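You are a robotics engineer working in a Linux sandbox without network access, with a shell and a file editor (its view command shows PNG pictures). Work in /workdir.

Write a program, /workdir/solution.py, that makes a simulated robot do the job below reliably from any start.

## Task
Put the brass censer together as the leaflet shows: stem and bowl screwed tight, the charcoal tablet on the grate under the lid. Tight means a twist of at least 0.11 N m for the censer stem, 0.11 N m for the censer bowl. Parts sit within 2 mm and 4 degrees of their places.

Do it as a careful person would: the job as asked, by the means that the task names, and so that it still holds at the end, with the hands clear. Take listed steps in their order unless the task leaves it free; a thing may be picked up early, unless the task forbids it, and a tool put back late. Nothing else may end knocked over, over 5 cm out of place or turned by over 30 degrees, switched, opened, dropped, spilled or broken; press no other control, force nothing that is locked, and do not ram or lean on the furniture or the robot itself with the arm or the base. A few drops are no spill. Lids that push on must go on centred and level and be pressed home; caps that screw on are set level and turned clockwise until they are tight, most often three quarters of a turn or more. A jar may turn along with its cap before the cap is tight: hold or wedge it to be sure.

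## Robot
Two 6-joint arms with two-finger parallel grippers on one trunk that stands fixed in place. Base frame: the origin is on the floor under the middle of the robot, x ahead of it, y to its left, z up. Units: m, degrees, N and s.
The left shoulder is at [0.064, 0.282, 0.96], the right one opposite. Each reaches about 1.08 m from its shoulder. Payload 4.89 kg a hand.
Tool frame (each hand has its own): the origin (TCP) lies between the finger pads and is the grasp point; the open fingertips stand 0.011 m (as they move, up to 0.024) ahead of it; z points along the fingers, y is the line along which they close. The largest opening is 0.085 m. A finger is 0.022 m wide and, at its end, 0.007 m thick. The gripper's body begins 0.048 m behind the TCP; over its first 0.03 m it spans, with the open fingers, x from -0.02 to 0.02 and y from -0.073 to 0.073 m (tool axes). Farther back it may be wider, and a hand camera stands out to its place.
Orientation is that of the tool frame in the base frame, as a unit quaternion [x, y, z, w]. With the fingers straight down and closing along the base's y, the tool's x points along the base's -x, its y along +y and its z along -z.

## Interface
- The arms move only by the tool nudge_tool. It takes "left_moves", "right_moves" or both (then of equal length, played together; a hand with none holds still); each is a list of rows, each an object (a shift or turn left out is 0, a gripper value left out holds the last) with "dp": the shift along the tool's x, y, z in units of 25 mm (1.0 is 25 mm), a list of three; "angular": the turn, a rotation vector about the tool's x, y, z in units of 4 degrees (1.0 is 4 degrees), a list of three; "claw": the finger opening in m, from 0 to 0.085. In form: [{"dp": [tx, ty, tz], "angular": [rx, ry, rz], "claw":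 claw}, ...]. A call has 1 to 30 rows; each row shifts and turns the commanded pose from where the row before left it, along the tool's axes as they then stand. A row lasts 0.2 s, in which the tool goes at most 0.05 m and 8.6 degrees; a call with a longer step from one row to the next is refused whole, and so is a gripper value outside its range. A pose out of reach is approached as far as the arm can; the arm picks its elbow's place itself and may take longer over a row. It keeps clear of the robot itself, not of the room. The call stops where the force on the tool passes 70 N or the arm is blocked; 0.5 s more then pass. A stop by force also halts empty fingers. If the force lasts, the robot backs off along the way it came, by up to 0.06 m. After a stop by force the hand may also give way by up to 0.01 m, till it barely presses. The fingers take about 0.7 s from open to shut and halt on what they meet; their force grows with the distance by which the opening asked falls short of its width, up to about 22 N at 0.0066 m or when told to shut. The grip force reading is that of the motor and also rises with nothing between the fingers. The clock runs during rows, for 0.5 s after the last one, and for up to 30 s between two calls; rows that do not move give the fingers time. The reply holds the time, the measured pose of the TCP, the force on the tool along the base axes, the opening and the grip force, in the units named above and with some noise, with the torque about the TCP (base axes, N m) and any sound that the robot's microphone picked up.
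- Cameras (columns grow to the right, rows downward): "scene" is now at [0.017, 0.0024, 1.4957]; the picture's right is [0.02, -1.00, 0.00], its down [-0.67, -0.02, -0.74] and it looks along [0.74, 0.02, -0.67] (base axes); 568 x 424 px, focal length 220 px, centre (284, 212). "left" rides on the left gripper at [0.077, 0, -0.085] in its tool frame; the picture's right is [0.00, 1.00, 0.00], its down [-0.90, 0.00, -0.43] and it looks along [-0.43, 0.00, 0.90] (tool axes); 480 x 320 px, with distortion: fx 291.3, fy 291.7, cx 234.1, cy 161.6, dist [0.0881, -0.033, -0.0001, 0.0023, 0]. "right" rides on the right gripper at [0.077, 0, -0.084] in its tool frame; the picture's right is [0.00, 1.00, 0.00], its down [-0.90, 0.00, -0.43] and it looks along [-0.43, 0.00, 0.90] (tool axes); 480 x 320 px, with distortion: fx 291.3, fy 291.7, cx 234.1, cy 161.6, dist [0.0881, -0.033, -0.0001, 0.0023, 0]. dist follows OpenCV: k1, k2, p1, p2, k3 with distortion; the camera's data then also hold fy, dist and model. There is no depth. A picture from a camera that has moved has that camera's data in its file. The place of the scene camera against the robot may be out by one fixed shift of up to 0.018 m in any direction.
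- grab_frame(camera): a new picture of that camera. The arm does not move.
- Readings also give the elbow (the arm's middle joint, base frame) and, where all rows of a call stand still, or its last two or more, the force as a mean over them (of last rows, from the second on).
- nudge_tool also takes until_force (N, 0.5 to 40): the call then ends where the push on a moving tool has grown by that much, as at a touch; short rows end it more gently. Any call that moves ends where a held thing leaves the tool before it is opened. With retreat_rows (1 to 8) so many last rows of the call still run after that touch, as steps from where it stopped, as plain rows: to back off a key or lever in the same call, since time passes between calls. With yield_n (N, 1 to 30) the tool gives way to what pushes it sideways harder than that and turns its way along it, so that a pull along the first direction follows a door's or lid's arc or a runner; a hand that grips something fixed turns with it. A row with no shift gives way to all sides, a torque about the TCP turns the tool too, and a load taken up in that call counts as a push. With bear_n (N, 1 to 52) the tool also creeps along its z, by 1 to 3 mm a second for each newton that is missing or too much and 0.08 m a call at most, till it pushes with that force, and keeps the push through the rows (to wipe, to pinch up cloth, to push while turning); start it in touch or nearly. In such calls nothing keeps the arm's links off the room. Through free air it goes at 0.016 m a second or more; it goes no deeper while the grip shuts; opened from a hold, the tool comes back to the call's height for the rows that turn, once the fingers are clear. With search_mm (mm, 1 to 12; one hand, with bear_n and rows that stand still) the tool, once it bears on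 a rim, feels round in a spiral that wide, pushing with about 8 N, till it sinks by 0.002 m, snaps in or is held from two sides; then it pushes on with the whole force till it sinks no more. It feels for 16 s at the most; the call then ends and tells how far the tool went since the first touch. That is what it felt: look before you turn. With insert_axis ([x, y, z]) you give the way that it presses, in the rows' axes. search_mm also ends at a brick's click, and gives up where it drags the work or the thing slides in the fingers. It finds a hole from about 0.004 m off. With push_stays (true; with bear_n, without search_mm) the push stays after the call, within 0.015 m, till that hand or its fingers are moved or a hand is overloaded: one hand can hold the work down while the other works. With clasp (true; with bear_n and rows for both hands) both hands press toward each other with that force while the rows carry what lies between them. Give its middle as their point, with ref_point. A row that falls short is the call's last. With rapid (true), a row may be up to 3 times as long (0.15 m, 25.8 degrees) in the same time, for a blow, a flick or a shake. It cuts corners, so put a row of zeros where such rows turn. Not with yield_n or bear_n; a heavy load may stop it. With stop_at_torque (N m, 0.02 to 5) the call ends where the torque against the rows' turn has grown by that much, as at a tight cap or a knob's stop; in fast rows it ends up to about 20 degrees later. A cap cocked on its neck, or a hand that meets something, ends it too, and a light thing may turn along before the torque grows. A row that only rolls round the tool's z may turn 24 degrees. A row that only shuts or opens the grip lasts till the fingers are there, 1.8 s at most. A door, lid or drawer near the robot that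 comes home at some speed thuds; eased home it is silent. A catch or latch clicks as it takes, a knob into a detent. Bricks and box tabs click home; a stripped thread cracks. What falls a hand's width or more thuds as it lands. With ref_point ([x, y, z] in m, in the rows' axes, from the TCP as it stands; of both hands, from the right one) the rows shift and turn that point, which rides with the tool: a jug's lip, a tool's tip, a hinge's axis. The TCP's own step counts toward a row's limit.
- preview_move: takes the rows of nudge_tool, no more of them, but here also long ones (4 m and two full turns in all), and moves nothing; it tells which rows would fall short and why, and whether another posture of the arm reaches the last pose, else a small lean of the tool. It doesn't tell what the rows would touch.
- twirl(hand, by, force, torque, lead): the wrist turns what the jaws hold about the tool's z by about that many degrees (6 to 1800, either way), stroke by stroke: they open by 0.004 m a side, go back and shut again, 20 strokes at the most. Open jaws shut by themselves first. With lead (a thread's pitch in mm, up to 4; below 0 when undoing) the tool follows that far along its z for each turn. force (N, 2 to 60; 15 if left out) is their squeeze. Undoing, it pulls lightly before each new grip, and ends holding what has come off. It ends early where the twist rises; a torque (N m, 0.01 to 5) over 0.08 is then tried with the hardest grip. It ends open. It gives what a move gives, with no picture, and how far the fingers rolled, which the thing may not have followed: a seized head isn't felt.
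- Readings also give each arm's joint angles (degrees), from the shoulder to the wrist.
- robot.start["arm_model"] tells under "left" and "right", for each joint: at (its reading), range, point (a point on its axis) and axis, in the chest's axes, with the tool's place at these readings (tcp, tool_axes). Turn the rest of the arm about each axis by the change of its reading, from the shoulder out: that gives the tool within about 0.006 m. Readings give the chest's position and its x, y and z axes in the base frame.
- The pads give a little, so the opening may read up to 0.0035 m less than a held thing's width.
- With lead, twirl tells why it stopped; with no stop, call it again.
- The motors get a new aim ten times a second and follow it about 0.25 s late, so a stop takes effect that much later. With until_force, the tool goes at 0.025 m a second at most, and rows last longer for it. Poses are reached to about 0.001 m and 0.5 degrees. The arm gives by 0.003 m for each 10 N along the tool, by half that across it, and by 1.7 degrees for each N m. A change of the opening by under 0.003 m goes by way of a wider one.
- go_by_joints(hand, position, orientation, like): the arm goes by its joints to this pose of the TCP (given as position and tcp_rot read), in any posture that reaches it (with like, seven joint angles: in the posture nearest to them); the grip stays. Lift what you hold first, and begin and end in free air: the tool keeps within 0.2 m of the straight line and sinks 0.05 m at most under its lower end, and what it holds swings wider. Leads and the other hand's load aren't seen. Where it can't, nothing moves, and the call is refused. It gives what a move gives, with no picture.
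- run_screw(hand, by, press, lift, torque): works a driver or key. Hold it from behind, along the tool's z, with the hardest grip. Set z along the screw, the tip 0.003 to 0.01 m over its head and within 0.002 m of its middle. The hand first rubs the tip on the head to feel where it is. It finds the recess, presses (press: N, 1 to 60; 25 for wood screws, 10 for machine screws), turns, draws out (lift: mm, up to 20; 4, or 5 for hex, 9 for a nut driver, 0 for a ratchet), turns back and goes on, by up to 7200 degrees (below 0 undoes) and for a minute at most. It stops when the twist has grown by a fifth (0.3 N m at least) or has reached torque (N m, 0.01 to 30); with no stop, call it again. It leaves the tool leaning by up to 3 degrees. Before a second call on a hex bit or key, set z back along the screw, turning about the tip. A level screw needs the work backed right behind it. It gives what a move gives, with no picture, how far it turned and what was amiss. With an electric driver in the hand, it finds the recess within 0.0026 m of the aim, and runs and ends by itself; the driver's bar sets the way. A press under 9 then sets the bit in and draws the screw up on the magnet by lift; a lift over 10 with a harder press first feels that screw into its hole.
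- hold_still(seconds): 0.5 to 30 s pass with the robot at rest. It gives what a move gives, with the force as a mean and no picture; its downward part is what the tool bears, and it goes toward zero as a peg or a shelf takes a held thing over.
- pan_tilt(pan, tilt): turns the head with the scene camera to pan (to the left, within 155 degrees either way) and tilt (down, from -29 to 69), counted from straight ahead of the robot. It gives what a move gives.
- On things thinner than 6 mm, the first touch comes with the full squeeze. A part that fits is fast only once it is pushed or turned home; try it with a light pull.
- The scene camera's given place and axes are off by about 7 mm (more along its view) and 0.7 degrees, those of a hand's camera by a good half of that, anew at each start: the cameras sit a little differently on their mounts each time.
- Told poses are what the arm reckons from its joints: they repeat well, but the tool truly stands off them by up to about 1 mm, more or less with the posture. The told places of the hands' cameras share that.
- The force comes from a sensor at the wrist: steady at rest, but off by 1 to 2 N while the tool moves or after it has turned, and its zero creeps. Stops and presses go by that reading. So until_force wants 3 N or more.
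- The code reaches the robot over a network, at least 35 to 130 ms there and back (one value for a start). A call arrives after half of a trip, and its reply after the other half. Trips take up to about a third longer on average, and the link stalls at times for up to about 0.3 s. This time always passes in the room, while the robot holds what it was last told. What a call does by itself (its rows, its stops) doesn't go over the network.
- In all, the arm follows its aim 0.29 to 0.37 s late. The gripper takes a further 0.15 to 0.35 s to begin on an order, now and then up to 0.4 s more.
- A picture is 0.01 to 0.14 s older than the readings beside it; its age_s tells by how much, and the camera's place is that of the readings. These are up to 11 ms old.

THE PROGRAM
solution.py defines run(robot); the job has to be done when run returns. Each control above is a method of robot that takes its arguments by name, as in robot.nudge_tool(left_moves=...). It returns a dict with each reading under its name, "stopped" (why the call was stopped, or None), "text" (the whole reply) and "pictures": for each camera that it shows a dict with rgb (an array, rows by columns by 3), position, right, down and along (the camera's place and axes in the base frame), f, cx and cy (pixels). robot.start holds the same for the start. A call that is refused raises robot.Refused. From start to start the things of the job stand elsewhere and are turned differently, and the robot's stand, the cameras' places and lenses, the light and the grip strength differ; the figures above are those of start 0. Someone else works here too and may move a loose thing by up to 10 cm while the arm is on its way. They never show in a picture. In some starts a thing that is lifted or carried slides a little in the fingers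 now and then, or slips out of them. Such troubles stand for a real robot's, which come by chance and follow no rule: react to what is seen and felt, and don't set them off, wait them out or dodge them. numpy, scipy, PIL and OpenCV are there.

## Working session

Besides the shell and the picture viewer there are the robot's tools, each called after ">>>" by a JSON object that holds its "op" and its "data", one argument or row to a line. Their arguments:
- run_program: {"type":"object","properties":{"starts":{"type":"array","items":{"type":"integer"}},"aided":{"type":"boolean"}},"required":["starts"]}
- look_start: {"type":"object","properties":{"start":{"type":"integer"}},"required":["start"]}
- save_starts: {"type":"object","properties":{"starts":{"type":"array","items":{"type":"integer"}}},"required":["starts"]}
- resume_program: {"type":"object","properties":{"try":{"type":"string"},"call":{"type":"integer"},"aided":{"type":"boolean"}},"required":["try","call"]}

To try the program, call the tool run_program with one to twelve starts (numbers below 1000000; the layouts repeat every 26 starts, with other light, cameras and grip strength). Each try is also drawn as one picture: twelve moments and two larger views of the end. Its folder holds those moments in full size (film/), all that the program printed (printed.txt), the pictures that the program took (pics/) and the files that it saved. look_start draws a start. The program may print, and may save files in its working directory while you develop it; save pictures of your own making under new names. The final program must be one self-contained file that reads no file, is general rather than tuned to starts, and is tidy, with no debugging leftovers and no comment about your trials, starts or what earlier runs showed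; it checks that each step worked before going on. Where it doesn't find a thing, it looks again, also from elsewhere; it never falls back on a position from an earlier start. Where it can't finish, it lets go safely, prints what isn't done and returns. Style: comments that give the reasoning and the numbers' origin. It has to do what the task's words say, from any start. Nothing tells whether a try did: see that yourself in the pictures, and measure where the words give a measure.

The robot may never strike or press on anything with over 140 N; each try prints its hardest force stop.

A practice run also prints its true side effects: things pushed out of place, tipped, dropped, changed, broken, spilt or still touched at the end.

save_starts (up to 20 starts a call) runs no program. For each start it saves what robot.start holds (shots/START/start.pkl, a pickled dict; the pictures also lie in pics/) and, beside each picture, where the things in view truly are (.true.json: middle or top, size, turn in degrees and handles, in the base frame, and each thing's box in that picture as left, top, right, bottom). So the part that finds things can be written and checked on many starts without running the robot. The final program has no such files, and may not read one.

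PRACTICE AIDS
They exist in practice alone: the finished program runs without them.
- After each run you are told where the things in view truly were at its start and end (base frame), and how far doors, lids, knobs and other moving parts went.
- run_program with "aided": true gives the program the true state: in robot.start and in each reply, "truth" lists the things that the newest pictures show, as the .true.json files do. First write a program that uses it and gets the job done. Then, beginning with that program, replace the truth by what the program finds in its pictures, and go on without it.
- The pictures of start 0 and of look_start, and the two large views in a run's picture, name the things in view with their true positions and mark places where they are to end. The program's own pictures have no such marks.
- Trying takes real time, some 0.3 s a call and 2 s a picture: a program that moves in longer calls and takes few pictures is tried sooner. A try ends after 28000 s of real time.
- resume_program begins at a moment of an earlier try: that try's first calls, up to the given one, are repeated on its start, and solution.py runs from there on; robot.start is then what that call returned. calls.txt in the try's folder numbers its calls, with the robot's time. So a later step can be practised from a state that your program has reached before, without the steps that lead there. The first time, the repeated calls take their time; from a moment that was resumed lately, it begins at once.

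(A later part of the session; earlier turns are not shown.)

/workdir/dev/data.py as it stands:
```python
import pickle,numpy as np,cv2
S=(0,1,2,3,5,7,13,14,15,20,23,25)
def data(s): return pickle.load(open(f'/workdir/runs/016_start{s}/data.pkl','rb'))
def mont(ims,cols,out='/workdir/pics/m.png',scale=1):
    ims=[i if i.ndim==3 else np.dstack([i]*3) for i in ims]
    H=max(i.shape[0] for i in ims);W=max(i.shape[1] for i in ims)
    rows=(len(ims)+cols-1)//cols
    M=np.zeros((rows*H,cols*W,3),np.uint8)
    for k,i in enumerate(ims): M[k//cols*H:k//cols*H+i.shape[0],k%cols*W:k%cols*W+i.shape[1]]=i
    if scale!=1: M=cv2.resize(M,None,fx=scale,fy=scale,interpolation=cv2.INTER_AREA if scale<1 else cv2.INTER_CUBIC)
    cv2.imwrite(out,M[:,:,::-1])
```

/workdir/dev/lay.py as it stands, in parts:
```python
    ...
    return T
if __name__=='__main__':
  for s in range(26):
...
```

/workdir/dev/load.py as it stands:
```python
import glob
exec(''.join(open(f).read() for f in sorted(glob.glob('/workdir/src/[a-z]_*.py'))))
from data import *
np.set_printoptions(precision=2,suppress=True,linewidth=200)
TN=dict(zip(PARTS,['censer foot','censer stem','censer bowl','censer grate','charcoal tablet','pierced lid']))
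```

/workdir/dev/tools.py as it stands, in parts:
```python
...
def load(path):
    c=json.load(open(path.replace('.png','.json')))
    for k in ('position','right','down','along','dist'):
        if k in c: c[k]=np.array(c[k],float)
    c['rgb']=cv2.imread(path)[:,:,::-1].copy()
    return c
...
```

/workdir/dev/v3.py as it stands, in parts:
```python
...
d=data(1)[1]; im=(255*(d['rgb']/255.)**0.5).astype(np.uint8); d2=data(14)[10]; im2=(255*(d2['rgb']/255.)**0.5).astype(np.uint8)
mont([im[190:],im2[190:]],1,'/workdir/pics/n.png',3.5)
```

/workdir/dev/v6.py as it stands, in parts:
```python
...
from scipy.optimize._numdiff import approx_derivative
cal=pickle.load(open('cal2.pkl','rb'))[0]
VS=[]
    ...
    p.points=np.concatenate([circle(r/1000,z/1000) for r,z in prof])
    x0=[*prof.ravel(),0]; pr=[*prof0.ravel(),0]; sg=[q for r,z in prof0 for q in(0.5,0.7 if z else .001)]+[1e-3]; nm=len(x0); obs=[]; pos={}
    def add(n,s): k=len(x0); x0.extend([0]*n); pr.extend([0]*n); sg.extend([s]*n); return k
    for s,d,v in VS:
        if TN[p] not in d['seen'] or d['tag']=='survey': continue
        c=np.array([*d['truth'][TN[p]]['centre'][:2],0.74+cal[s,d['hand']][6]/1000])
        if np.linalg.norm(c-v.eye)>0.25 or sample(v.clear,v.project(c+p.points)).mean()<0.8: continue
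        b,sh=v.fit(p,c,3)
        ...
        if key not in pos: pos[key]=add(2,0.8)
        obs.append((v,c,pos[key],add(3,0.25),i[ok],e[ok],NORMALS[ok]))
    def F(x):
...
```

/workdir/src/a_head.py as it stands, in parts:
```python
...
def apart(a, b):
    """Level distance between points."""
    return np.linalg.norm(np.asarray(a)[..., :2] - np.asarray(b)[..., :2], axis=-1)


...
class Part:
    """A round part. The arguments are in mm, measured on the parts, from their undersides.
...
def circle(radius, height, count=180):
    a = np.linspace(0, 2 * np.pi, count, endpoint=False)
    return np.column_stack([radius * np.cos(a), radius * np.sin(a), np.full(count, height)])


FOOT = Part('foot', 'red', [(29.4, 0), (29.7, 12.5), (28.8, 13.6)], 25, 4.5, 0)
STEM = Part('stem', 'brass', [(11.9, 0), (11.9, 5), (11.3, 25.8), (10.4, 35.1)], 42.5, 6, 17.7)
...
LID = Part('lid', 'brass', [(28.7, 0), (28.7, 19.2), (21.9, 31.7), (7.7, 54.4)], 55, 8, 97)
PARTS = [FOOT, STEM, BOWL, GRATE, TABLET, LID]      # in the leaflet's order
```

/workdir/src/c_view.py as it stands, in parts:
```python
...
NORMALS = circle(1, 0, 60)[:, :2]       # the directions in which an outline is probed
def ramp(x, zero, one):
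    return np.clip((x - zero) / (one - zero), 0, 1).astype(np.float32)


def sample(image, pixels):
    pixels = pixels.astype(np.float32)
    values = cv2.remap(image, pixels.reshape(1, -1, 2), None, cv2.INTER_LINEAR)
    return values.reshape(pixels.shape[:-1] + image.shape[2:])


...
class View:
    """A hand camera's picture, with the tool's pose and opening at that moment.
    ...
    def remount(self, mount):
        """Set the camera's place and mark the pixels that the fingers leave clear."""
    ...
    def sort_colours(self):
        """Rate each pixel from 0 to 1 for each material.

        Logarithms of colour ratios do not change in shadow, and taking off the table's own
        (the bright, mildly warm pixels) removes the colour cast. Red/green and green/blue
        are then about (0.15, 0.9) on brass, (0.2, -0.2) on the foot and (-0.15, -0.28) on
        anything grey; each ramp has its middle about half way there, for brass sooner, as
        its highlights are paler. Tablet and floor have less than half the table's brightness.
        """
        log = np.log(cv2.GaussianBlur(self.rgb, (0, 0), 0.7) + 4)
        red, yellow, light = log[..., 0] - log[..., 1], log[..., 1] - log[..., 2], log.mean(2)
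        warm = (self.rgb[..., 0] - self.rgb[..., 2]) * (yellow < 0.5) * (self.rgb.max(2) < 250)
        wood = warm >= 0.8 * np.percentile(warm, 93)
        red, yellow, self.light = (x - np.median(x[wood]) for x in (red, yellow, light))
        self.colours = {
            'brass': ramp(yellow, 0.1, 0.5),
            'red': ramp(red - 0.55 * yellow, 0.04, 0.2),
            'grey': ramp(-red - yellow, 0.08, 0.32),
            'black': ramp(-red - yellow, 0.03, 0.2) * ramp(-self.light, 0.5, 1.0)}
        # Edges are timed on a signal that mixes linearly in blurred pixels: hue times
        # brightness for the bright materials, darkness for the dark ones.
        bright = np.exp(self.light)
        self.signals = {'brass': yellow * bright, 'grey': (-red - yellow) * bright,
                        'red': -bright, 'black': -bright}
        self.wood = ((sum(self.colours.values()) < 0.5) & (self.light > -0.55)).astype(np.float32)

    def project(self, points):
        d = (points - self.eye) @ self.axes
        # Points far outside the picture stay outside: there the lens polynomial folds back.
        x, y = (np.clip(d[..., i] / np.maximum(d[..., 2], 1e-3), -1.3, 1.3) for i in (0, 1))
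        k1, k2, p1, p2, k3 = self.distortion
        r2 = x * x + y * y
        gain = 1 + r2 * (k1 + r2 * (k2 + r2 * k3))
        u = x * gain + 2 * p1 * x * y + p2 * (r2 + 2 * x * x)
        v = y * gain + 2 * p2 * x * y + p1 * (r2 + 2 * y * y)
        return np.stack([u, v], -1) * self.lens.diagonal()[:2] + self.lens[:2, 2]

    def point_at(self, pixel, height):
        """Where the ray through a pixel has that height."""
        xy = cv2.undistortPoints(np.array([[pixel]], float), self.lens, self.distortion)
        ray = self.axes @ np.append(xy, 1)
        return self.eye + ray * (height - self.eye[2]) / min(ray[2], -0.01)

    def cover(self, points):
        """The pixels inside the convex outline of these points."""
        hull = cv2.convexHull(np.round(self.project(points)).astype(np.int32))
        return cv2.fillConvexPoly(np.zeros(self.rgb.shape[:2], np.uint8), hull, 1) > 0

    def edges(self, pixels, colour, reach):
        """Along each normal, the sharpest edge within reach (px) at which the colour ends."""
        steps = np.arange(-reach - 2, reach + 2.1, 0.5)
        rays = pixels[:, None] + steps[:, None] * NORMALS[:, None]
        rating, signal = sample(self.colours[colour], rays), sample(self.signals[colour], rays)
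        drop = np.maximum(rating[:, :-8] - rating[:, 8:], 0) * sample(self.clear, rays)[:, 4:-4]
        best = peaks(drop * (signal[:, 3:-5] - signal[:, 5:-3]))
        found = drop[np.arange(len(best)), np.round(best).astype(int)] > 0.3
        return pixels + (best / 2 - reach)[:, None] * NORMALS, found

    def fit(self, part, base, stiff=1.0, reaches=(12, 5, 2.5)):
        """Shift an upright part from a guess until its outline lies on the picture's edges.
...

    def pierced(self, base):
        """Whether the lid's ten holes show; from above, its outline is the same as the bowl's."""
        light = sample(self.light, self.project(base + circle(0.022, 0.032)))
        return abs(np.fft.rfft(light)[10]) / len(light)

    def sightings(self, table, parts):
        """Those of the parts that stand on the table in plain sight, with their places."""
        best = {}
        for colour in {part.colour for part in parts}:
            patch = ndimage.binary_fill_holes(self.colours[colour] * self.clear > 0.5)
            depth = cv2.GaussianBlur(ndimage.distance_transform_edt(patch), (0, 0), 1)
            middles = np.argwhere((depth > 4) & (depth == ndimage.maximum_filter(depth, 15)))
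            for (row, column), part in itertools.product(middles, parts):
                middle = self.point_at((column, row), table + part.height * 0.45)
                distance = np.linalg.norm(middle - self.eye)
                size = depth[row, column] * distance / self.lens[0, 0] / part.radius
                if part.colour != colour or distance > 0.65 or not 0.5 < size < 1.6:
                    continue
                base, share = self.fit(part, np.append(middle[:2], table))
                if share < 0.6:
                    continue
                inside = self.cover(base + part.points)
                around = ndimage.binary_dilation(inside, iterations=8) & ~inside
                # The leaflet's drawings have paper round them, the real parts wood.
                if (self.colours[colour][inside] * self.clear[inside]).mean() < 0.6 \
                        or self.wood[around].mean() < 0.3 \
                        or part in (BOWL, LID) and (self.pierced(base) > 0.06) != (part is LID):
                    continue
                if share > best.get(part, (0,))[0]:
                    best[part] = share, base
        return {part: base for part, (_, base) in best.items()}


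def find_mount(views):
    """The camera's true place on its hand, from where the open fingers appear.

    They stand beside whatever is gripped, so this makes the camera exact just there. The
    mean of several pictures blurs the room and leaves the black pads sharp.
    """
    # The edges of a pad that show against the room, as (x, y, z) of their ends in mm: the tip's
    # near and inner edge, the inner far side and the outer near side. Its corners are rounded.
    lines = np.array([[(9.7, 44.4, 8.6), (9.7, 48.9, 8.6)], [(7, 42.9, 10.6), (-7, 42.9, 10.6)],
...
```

```bash
cd /workdir/src; python - <<'E'
s=open('a_head.py').read()
a=s.index('FOOT = Part'); b=s.index('PARTS = [')
s=s[:a]+'''FOOT = Part('foot', 'red', [(29.2, 0), (29.7, 12.6), (29.2, 13.3)], 25, 4.5, 0)
STEM = Part('stem', 'brass', [(11.8, 0), (11.9, 5), (11.3, 25.7), (10.3, 34.9)], 42.5, 6, 17.7)
BOWL = Part('bowl', 'brass', [(13.5, 0), (26.1, 18.3), (27.8, 21.3), (28.8, 36.2)], 36, 20, 52.7)
GRATE = Part('grate', 'grey', [(23.4, 0), (28.1, 10.1), (29.2, 13.3), (24.8, 19.1)], 20, 7, 83)
TABLET = Part('tablet', 'black', [(16, 0), (16.3, 14.3)], 15, 5.5, 100)
LID = Part('lid', 'brass', [(28.3, 0), (28.6, 18.8), (22, 31.4), (7.6, 54.4)], 55, 8, 97)
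'''+s[b:]
open('a_head.py','w').write(s)
s=open('c_view.py').read().replace('circle(0.022, 0.032)','circle(0.0205, 0.0325)').replace('> 0.06) != (part is LID)','> 0.04) != (part is LID)'); open('c_view.py','w').write(s)
E
cd ../dev; cat > v5.py <<'E'
from load import *
import time
cal=pickle.load(open('cal2.pkl','rb'))[0]; E={}; H={BOWL:[],LID:[]}; t0=time.time(); nv=0; FA=[];MI=[]; ims=[]
def crop(v,P,t):
    u=v.project(P); im=cv2.warpAffine(v.rgb.astype(np.uint8),np.array([[1,0,80-u[0]],[0,1,80-u[1]]]),(160,160)); cv2.putText(im,t,(2,10),0,.35,(0,255,0)); ims.append(im)
for s in S:
    D=data(s); found=set()
    for h in('left','right'):
        ds=[d for d in D if d['hand']==h]; V=[View(d,*d['tcp'],0.0852,np.zeros(6)) for d in ds]
        m=find_mount(V[:3]); m2=find_mount(V)
        if m is None or abs(m-m2)[:3].max()>0.0005: print(s,h,'mount',m,m2*1000); m=m2
        for k,(d,v) in enumerate(zip(ds,V)):
            v.remount(m); sg=v.sightings(0.74,PARTS); nv+=1
            for p in PARTS:
                if TN[p] not in d['truth']: continue
                c=np.array([*d['truth'][TN[p]]['centre'][:2],0.74]); vis=sample(v.clear,v.project(c+p.points)).mean(); dist=np.linalg.norm(c-v.eye)
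                if vis>0.9 and p in H and dist<0.65: H[p].append(v.pierced(v.fit(p,c)[0]))
                if p in sg:
                    e=apart(sg[p],c)
                    if e>0.015: t='F%d%s%d %s %d'%(s,h[0],k,p.name,e*1000); FA.append(t); crop(v,sg[p],t)
                    else:
                        if d['tag']=='survey': found.add(p)
                        b,sh=v.fit(p,sg[p],0.01); E.setdefault((p.name,d['tag'][:3]),[]).append([e*1000,(b[2]-0.74)*1000-cal[s,h][6],sh])
                elif vis>0.9 and dist<0.6 and apart(c,v.eye)<1.43*(v.eye[2]-c[2]): t='M%d%s%d %s %.2f'%(s,h[0],k,p.name,v.fit(p,c)[1]); MI.append(t); crop(v,c,t)
    if len(found)<6: print(s,'survey lacks',[p.name for p in PARTS if p not in found])
print(len(FA),FA[:10]);print(len(MI),MI[:10]); mont(ims[:66],11)
for k in sorted(E):
    a=np.array(E[k])
    if k[1]!='cal': print(k,len(a),'mean',a.mean(0),'sd',a.std(0),'min share %.2f'%a[:,2].min())
for p in H: print(p.name,np.percentile(H[p],[0,2,10,50,90,98,100]))
print((time.time()-t0)/nv)
E
python v5.py
```

```text
24 ['F0l0 bowl 251', 'F0r0 bowl 308', 'F1r0 bowl 176', 'F2r1 stem 271', 'F3l6 bowl 181', 'F3r0 bowl 209', 'F3r1 bowl 209', 'F5l0 bowl 299', 'F5l1 bowl 298', 'F5r1 lid 295']
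29 ['M0l6 grate 0.57', 'M1l1 stem 0.48', 'M1l1 tablet 0.83', 'M1l6 stem 0.40', 'M1r5 bowl 0.35', 'M2l0 tablet 1.00', 'M2l6 stem 0.48', 'M2r1 tablet 1.00', 'M2r2 tablet 0.97', 'M3l1 bowl 0.50']
('bowl', 'hov') 20 mean [ 1.11 -0.12  0.96] sd [0.69 1.71 0.09] min share 0.62
('bowl', 'sur') 39 mean [ 1.84 -4.7   0.99] sd [1.32 5.25 0.02] min share 0.92
('foot', 'hov') 20 mean [0.87 0.04 0.85] sd [0.52 0.54 0.09] min share 0.67
('foot', 'sur') 39 mean [ 2.15 -3.67  0.99] sd [1.3  3.13 0.02] min share 0.91
('grate', 'hov') 18 mean [ 1.14 -1.16  0.88] sd [0.75 2.88 0.15] min share 0.47
('grate', 'sur') 35 mean [ 2.39 -8.37  0.95] sd [ 2.15 11.4   0.06] min share 0.82
('lid', 'hov') 18 mean [ 0.82 -0.1   0.98] sd [0.52 0.45 0.02] min share 0.95
('lid', 'sur') 38 mean [ 1.95 -5.56  1.  ] sd [1.2  2.27 0.  ] min share 0.98
('stem', 'hov') 22 mean [0.85 0.04 0.97] sd [0.65 0.86 0.02] min share 0.93
('stem', 'sur') 37 mean [  1.93 -12.27   1.  ] sd [1.4  7.01 0.01] min share 0.93
('tablet', 'hov') 25 mean [ 0.99 -0.22  0.95] sd [0.54 1.6  0.06] min share 0.80
('tablet', 'sur') 31 mean [ 1.57 -9.34  1.  ] sd [1.12 6.22 0.02] min share 0.90
bowl [0.   0.   0.   0.01 0.02 0.03 0.05]
lid [0.05 0.05 0.07 0.17 0.36 0.38 0.4 ]
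0.18950381477673847
```

View /workdir/pics/m.png

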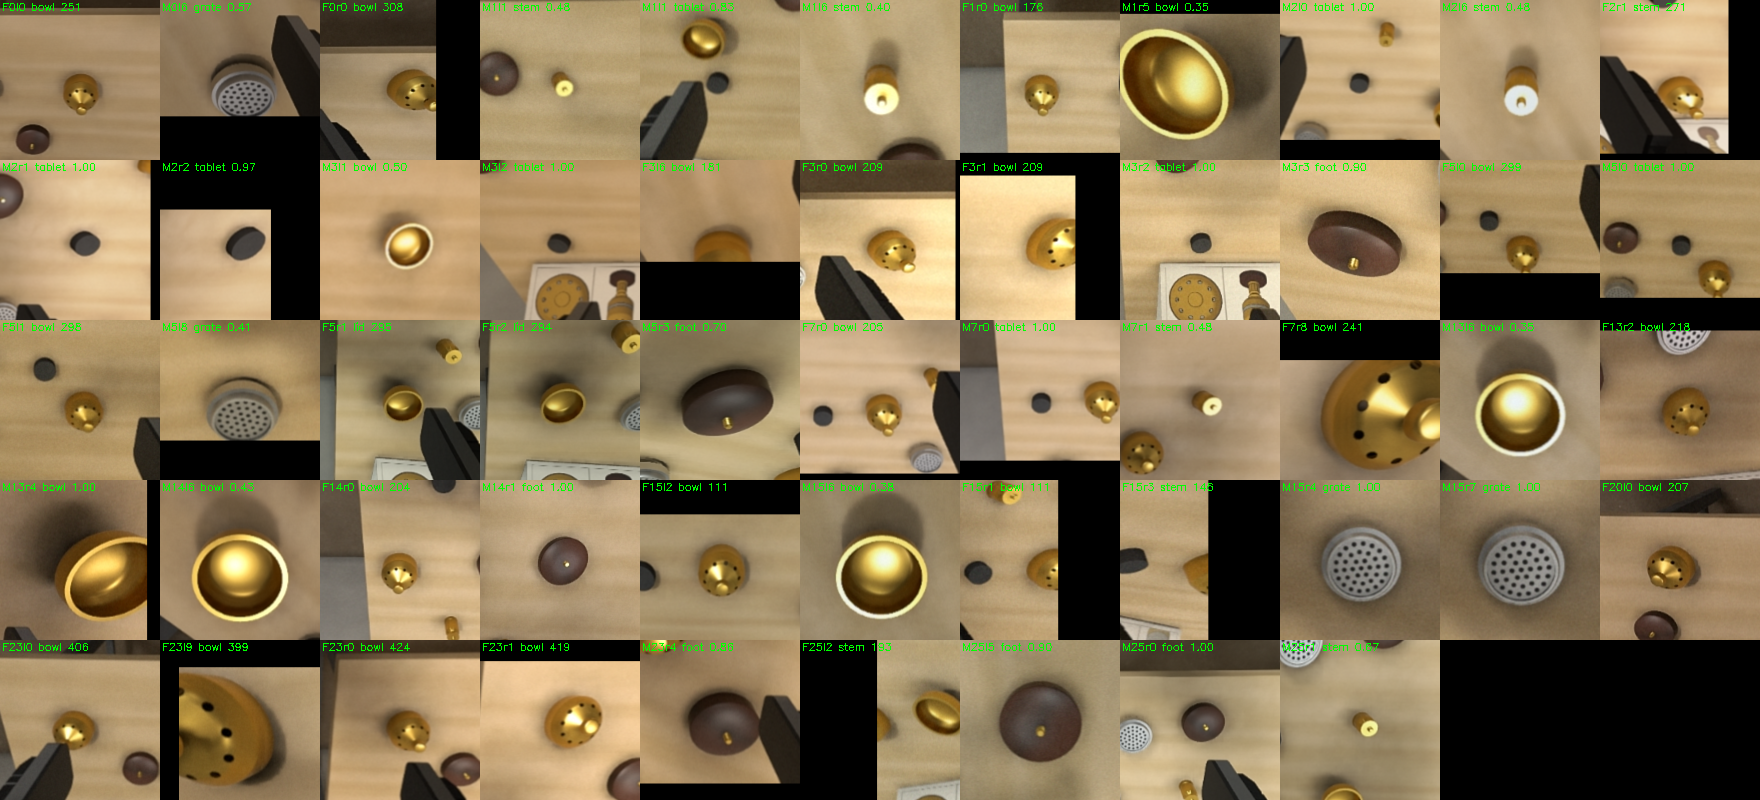

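```bash
cd /workdir/src; python - <<'E'
s=open('c_view.py').read()
a=s.index("        # Edges are timed"); b=s.index("    def project")
s=s[:a]+'''        self.wood = (sum(self.colours.values()) < 0.5).astype(np.float32)
        # Level brass may mirror a lamp and bleach out: it is then bright, and less red than wood.
        glare = ramp(-red, 0.04, 0.1) * ramp(self.light, -0.05, 0.15)
        self.extents = dict(self.colours, brass=np.maximum(self.colours['brass'], glare))
        # Edges are placed by a signal that mixes evenly in blurred pixels: hue times
        # brightness for the bright materials, darkness for the dark ones.
        bright = np.exp(self.light)
        self.signals = {'brass': np.maximum(yellow, 0.6 * glare) * bright,
                        'grey': (-red - yellow) * bright, 'red': -bright, 'black': -bright}

'''+s[b:]
s=s.replace("rating, signal = sample(self.colours[colour], rays)","rating, signal = sample(self.extents[colour], rays)")
a=s.index("    def pierced"); b=s.index("def find_mount")
s=s[:a]+'''    def likeness(self, part, base, share):
        """How well a fitted part explains the picture: near 1 if it is there, else far less."""
        inside = self.cover(base + part.points)
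        core = ndimage.binary_erosion(inside, iterations=2)
        around = ndimage.binary_dilation(inside, iterations=8) & ~inside
        # The leaflet's drawings have paper round them, the real parts wood.
        if sample(self.clear, self.project(base + part.points)).mean() < 0.75 or not core.any() \\
                or self.extents[part.colour][core].mean() < 0.5 or self.wood[around].mean() < 0.3:
            return 0.0
        if part is not LID:
            return share
        # From above, lid and bowl have one outline. The lid's ten holes give a ripple of
        # 0.05 or more round their ring, the bowl's reflections less than 0.03.
        light = sample(self.light, self.project(base + circle(0.0205, 0.0325)))
        return share + min(3 * (abs(np.fft.rfft(light)[10]) / len(light) - 0.035), 0.2)

    def sightings(self, table):
        """The parts that stand on the table in plain sight, with their places."""
        candidates = []
        for colour, rating in self.colours.items():
            patch = ndimage.binary_fill_holes(rating * self.clear > 0.4)
            depth = cv2.GaussianBlur(ndimage.distance_transform_edt(patch), (0, 0), 1)
            middles = np.argwhere((depth > 2.5) & (depth == ndimage.maximum_filter(depth, 15)))
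            for (row, column), part in itertools.product(middles, PARTS):
                middle = self.point_at((column, row), table + part.height * 0.45)
                distance = np.linalg.norm(middle - self.eye)
                size = depth[row, column] * distance / self.lens[0, 0] / part.radius
                if part.colour == colour and distance < 0.65 and 0.35 < size < 1.7:
                    base, share = self.fit(part, np.append(middle[:2], table))
                    if share > 0.6:
                        candidates.append((self.likeness(part, base, share), part, base))
        found = {}
        for likeness, part, base in sorted(candidates, key=lambda c: -c[0]):
            if likeness > 0.65 and part not in found and all(
                    apart(base, at) > 0.8 * (part.radius + other.radius)
                    for other, at in found.items()):
                found[part] = base
        return found


'''+s[b:]
s=s.replace("ramp(red - 0.55 * yellow, 0.04, 0.2)","ramp(red - 0.55 * yellow, 0.03, 0.15)").replace("ramp(-self.light, 0.5, 1.0)","ramp(-self.light, 0.4, 0.85)")
open('c_view.py','w').write(s)
E
cd ../dev; sed -i 's/v.sightings(0.74,PARTS)/v.sightings(0.74)/' v5.py; python v5.py; sed -e "s/ or d\['tag'\]=='survey'//; s/>0.25 or sample/>0.5 or sample/; s/\]+\[1e-3\]/]+[1]/; s/add(3,0.25)/add(3,0.25 if np.linalg.norm(c-v.eye)<0.25 else 1.0)/" v6.py > v6b.py; python v6b.py
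```

```text
foot 84 [(29.5, -0.0), (30.0, 12.5), (29.5, 13.3)] res [0.13 0.37]
stem 86 [(12.1, 0.0), (11.9, 5.0), (11.6, 25.5), (10.6, 35.2)] res [0.14 0.45]
bowl 77 [(13.8, 0.0), (26.3, 18.1), (28.0, 21.1), (29.1, 36.3)] res [0.17 0.57]
grate 66 [(20.4, 0.0), (27.9, 10.9), (29.1, 13.3), (24.3, 19.5)] res [0.14 0.55]
tablet 84 [(16.3, 0.0), (16.7, 14.4)] res [0.16 0.45]
lid 64 [(28.7, -0.0), (29.0, 18.9), (22.4, 31.4), (8.0, 54.3)] res [0.17 0.52]
(np.float32(0.21079606), np.float64(21.0), np.float64(31.5))Traceback (most recent call last):
  File "/workdir/dev/v5.py", line 17, in <module>
    if vis>0.9 and p in H and dist<0.65: H[p].append(v.pierced(v.fit(p,c)[0]))
                                                     ^^^^^^^^^
AttributeError: 'View' object has no attribute 'pierced'
```

View /workdir/pics/m.png

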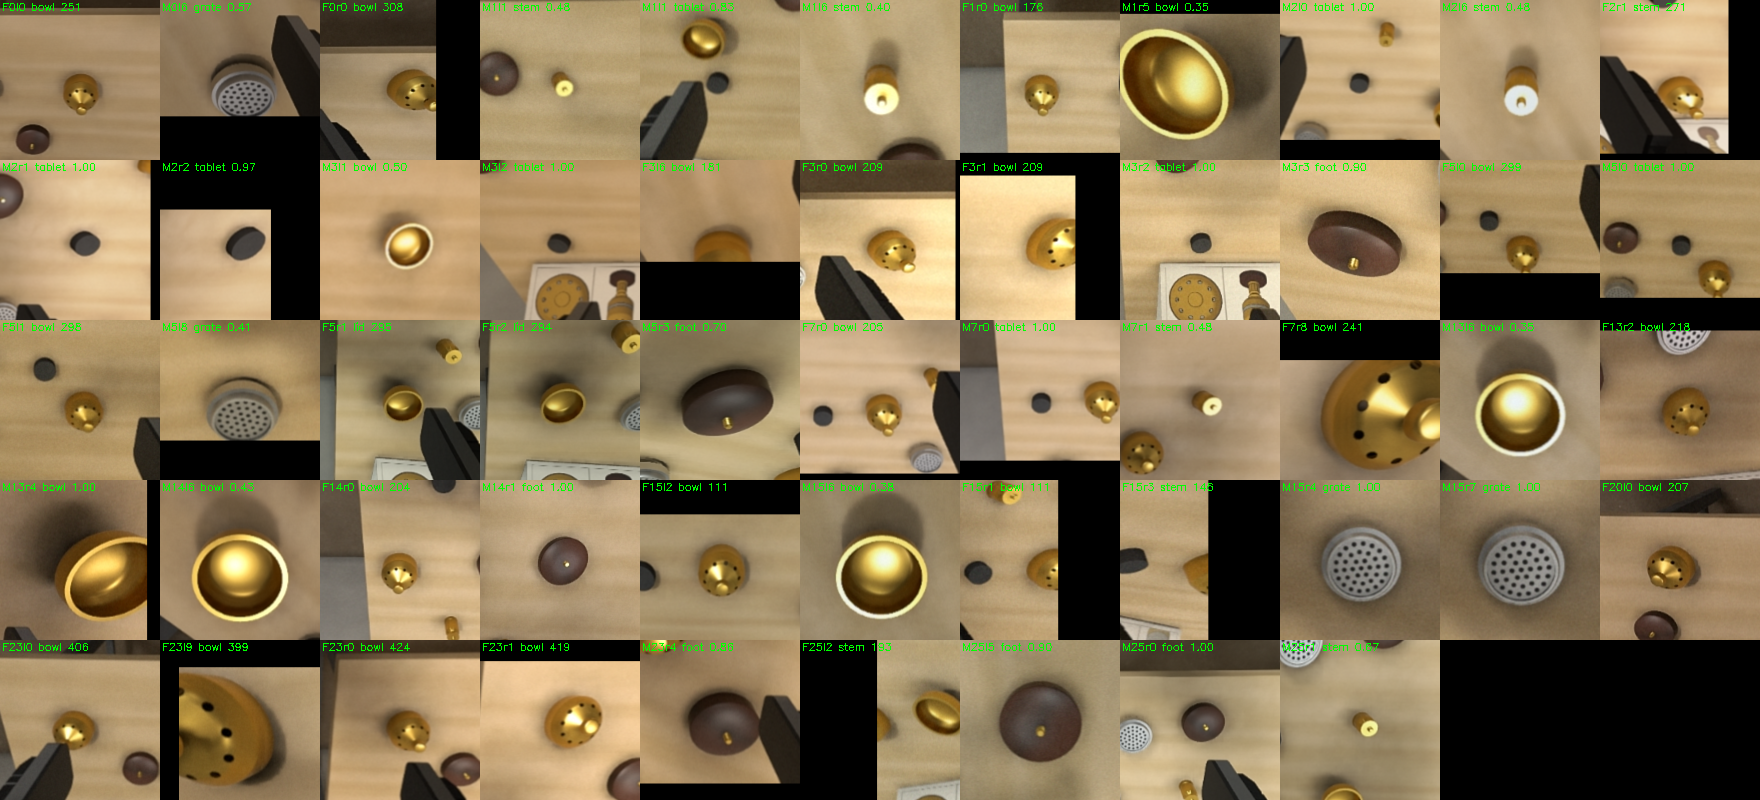

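```bash
cd /workdir/src; python - <<'E'
s=open('c_view.py').read()
s=s.replace("        return pixels + (best / 2 - reach)[:, None] * NORMALS, found","        # Blur eats into a round outline: it appears 0.45 px inside its true place.\n        return pixels + (best / 2 - reach + 0.45)[:, None] * NORMALS, found")
s=s.replace("circle(0.0205, 0.0325)","circle(0.021, 0.032)")
open('c_view.py','w').write(s)
s=open('a_head.py').read()
a=s.index('FOOT = Part'); b=s.index('PARTS = [')
s=s[:a]+'''FOOT = Part('foot', 'red', [(29.5, 0), (30, 12.5), (29.5, 13.3)], 25, 4.5, 0)
STEM = Part('stem', 'brass', [(12.1, 0), (12, 5), (11.6, 25.5), (10.6, 35.1)], 42.5, 6, 17.7)
BOWL = Part('bowl', 'brass', [(13.8, 0), (26.3, 18.1), (28, 21.1), (29.1, 36.3)], 36, 20, 52.7)
GRATE = Part('grate', 'grey', [(28.3, 10.4), (29.3, 13.3), (25, 19.4)], 20, 7, 83)
TABLET = Part('tablet', 'black', [(16.3, 0), (16.6, 14.4)], 15, 5.5, 100)
LID = Part('lid', 'brass', [(28.6, 0), (29, 18.9), (22.3, 31.4), (8, 54.3)], 55, 8, 97)
'''+s[b:]
open('a_head.py','w').write(s)
E
cd ../dev; sed -i '/v.pierced/d; /^for p in H/d' v5.py; python v5.py; cat > v7.py <<'E'
from load import *
cal=pickle.load(open('cal2.pkl','rb'))[0]; ims=[]
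def over(v,p,b,K=2.5,t=''):
    u=v.project(b+[0,0,p.height/2]); M=np.array([[K,0,160-K*u[0]],[0,K,160-K*u[1]]]); im=cv2.warpAffine(v.rgb.astype(np.uint8),M,(320,320),flags=cv2.INTER_CUBIC)
    px=v.project(b+p.points); px=px[(px@NORMALS.T).argmax(0)]; e,ok=v.edges(px,p.colour,4)
    for q in px: cv2.circle(im,tuple(np.round(K*q+M[:,2]).astype(int)),1,(0,255,0),-1)
    for q in e[ok]: cv2.circle(im,tuple(np.round(K*q+M[:,2]).astype(int)),1,(255,0,0),-1)
    cv2.putText(im,t,(2,12),0,.45,(0,255,0)); return im
if __name__=='__main__':
  for s in S:
    for d in data(s):
        if 'hover' not in d['tag']: continue
        v=View(d,*d['tcp'],0.0852,cal[s,d['hand']][:6]/1000)
        for p in PARTS:
            if TN[p] not in d['seen']: continue
            c=np.array([*d['truth'][TN[p]]['centre'][:2],0.74+cal[s,d['hand']][6]/1000])
            if np.linalg.norm(c-v.eye)>0.25 or sample(v.clear,v.project(c+p.points)).mean()<0.9: continue
            b,sh=v.fit(p,c,0.1)
            if sh<0.8 or abs(b[2]-c[2])>0.0015: ims.append(over(v,p,b,2.2,'%d %.2f %.1f'%(s,sh,(b[2]-c[2])*1e3)))
  mont(ims[:18],6,'/workdir/pics/n.png')
E
python v7.py
```

```text
6 ['F0r0 bowl 309', 'F1l1 bowl 160', 'F1l1 lid 164', 'F3r1 bowl 209', 'F5l0 bowl 299', 'F23l0 bowl 406']
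5 ['M1l6 stem 0.92', 'M2l6 stem 0.93', 'M2r5 tablet 0.63', 'M7r3 lid 1.00', 'M14l6 tablet 0.63']
('bowl', 'hov') 18 mean [1.05 0.15 0.99] sd [0.65 0.44 0.03] min share 0.92
('bowl', 'sur') 37 mean [ 1.83 -0.04  0.99] sd [1.14 3.44 0.02] min share 0.92
('foot', 'hov') 19 mean [0.73 0.75 0.92] sd [0.43 0.41 0.07] min share 0.77
('foot', 'sur') 39 mean [1.94 3.54 1.  ] sd [1.22 2.35 0.01] min share 0.95
('grate', 'hov') 17 mean [1.22 0.52 1.  ] sd [0.86 0.95 0.  ] min share 0.98
('grate', 'sur') 34 mean [1.96 3.94 0.98] sd [1.79 7.81 0.04] min share 0.77
('lid', 'hov') 15 mean [ 0.9  -0.46  0.97] sd [0.68 0.51 0.02] min share 0.94
('lid', 'sur') 33 mean [ 1.82 -1.88  0.99] sd [1.03 1.92 0.04] min share 0.75
('stem', 'hov') 22 mean [ 0.81 -0.2   0.99] sd [0.6  0.65 0.02] min share 0.95
('stem', 'sur') 38 mean [ 1.78 -4.84  0.99] sd [1.33 6.1  0.02] min share 0.93
('tablet', 'hov') 25 mean [ 0.91 -0.1   0.95] sd [0.46 1.44 0.06] min share 0.80
('tablet', 'sur') 40 mean [ 1.83 -4.97  1.  ] sd [1.22 8.2  0.01] min share 0.93
0.19407535791397096
```

View /workdir/pics/m.png

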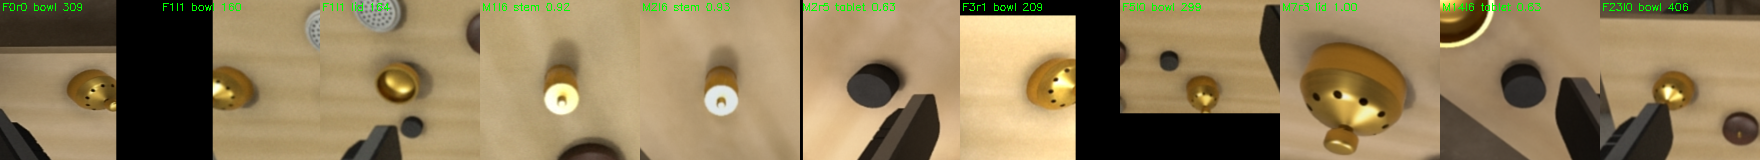

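View /workdir/pics/n.png

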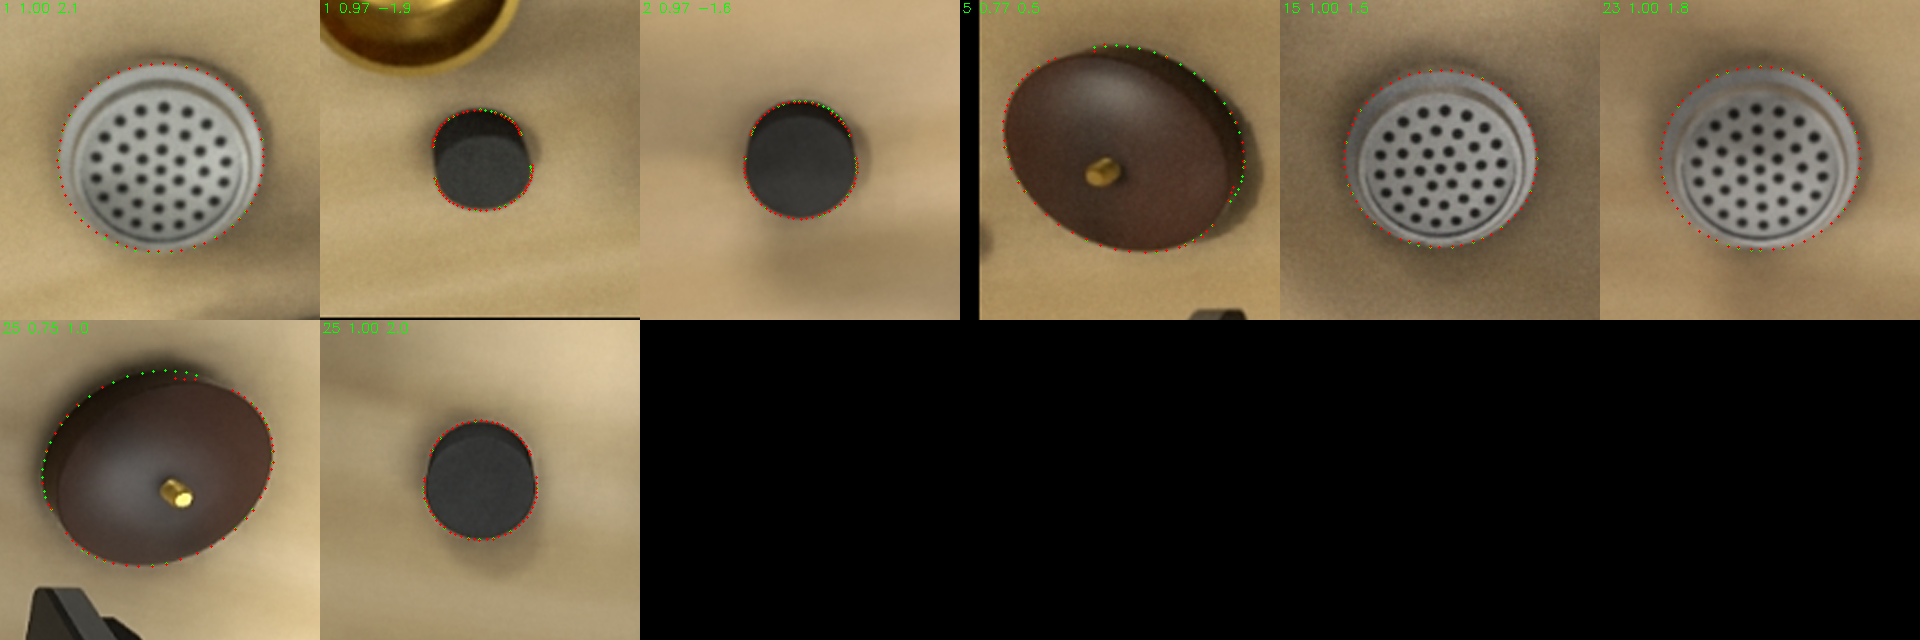

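```bash
cd /workdir/src; python - <<'E'
s=open('c_view.py').read()
s=s.replace('''        self.extents = dict(self.colours, brass=np.maximum(self.colours['brass'], glare))
''','''        # The shaded side of a dark part shows no hue at all.
        gloom = ramp(-self.light, 1.0, 1.4)
        self.extents = {colour: np.maximum(self.colours[colour], more) for colour, more in
                        (('brass', glare), ('red', gloom), ('grey', 0), ('black', gloom))}
''')
s=s.replace(".mean() < 0.75 or not core.any()",".mean() < 0.95 or not core.any()")
s=s.replace("or self.extents[part.colour][core].mean() < 0.5 or","or self.colours[part.colour][core].mean() < 0.35 or")
s=s.replace("distance < 0.65 and 0.35 < size < 1.7","distance < 0.65 and 0.3 < size < 1.7")
s=s.replace("patch = ndimage.binary_fill_holes(rating * self.clear > 0.4)","patch = ndimage.binary_propagation(rating > 0.5, mask=self.extents[colour] > 0.4)\n            patch = ndimage.binary_fill_holes(patch & (self.clear > 0))")
s=s.replace('''        found = {}
        for likeness, part, base in sorted(candidates, key=lambda c: -c[0]):
            if likeness > 0.65 and part not in found and all(
                    apart(base, at) > 0.8 * (part.radius + other.radius)
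                    for other, at in found.items()):
                found[part] = base
''','''        found, taken = {}, []
        for likeness, part, base in sorted(candidates, key=lambda c: -c[0]):
            if likeness > 0.65 and all(apart(base, at) > 0.8 * (part.radius + radius)
                                       for at, radius in taken):
                taken.append((base, part.radius))
                found.setdefault(part, base)
''')
open('c_view.py','w').write(s)
E
cd ../dev; python v5.py | grep -v sur; cat > v8.py <<'E'
from load import *
ims=[]
G=np.stack(np.meshgrid(np.arange(.4,1.2,.005),np.arange(-.6,.7,.005),[.74],indexing='ij'),-1)[:,:,0]
for s in S:
    D=data(s); best=np.full(G.shape[:2],-2.)
    for d in D:
        if d['tag']!='survey': continue
        v=View(d,*d['tcp'],0.0852,np.zeros(6)); px=v.project(G).astype(np.float32)
        L=np.log(cv2.GaussianBlur(v.rgb,(0,0),1.5)+4); y=L[...,1]-L[...,2]; y-=np.median(y[(v.wood>0)&(v.light>-0.15)])
        sc=np.where(v.wood*v.clear>0,v.light+3*np.minimum(y,0),-2).astype(np.float32)
        best=np.maximum(best,cv2.remap(sc,px,None,cv2.INTER_LINEAR,borderValue=-2))
    ims.append(cv2.applyColorMap(np.clip((best+1.5)*170,0,255).astype(np.uint8),cv2.COLORMAP_JET)[::-1,::-1,::-1])
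    ims.append(((best>-0.6)*255).astype(np.uint8)[::-1,::-1])
mont(ims,6,scale=1.2)
E
python v8.py
```

```text
1 ['F5l0 bowl 299']
23 ['M0l1 bowl 1.00', 'M0l9 bowl 1.00', 'M1l1 tablet 1.00', 'M1r2 lid 0.98', 'M2r3 foot 0.96', 'M3l1 stem 0.83', 'M3r9 tablet 1.00', 'M7r3 lid 1.00', 'M13l1 bowl 1.00', 'M13r4 bowl 1.00']
('bowl', 'hov') 14 mean [0.94 0.12 0.99] sd [0.44 0.42 0.03] min share 0.92
('foot', 'hov') 16 mean [0.85 1.06 0.96] sd [0.53 0.52 0.04] min share 0.83
('grate', 'hov') 15 mean [1.06 0.69 1.  ] sd [0.73 0.86 0.  ] min share 1.00
('lid', 'hov') 13 mean [ 0.78 -0.4   0.98] sd [0.56 0.34 0.02] min share 0.95
('stem', 'hov') 18 mean [ 0.79 -0.26  0.99] sd [0.6  0.66 0.02] min share 0.95
('tablet', 'hov') 20 mean [0.83 1.68 1.  ] sd [0.38 0.86 0.  ] min share 1.00
0.21962576309839885
```

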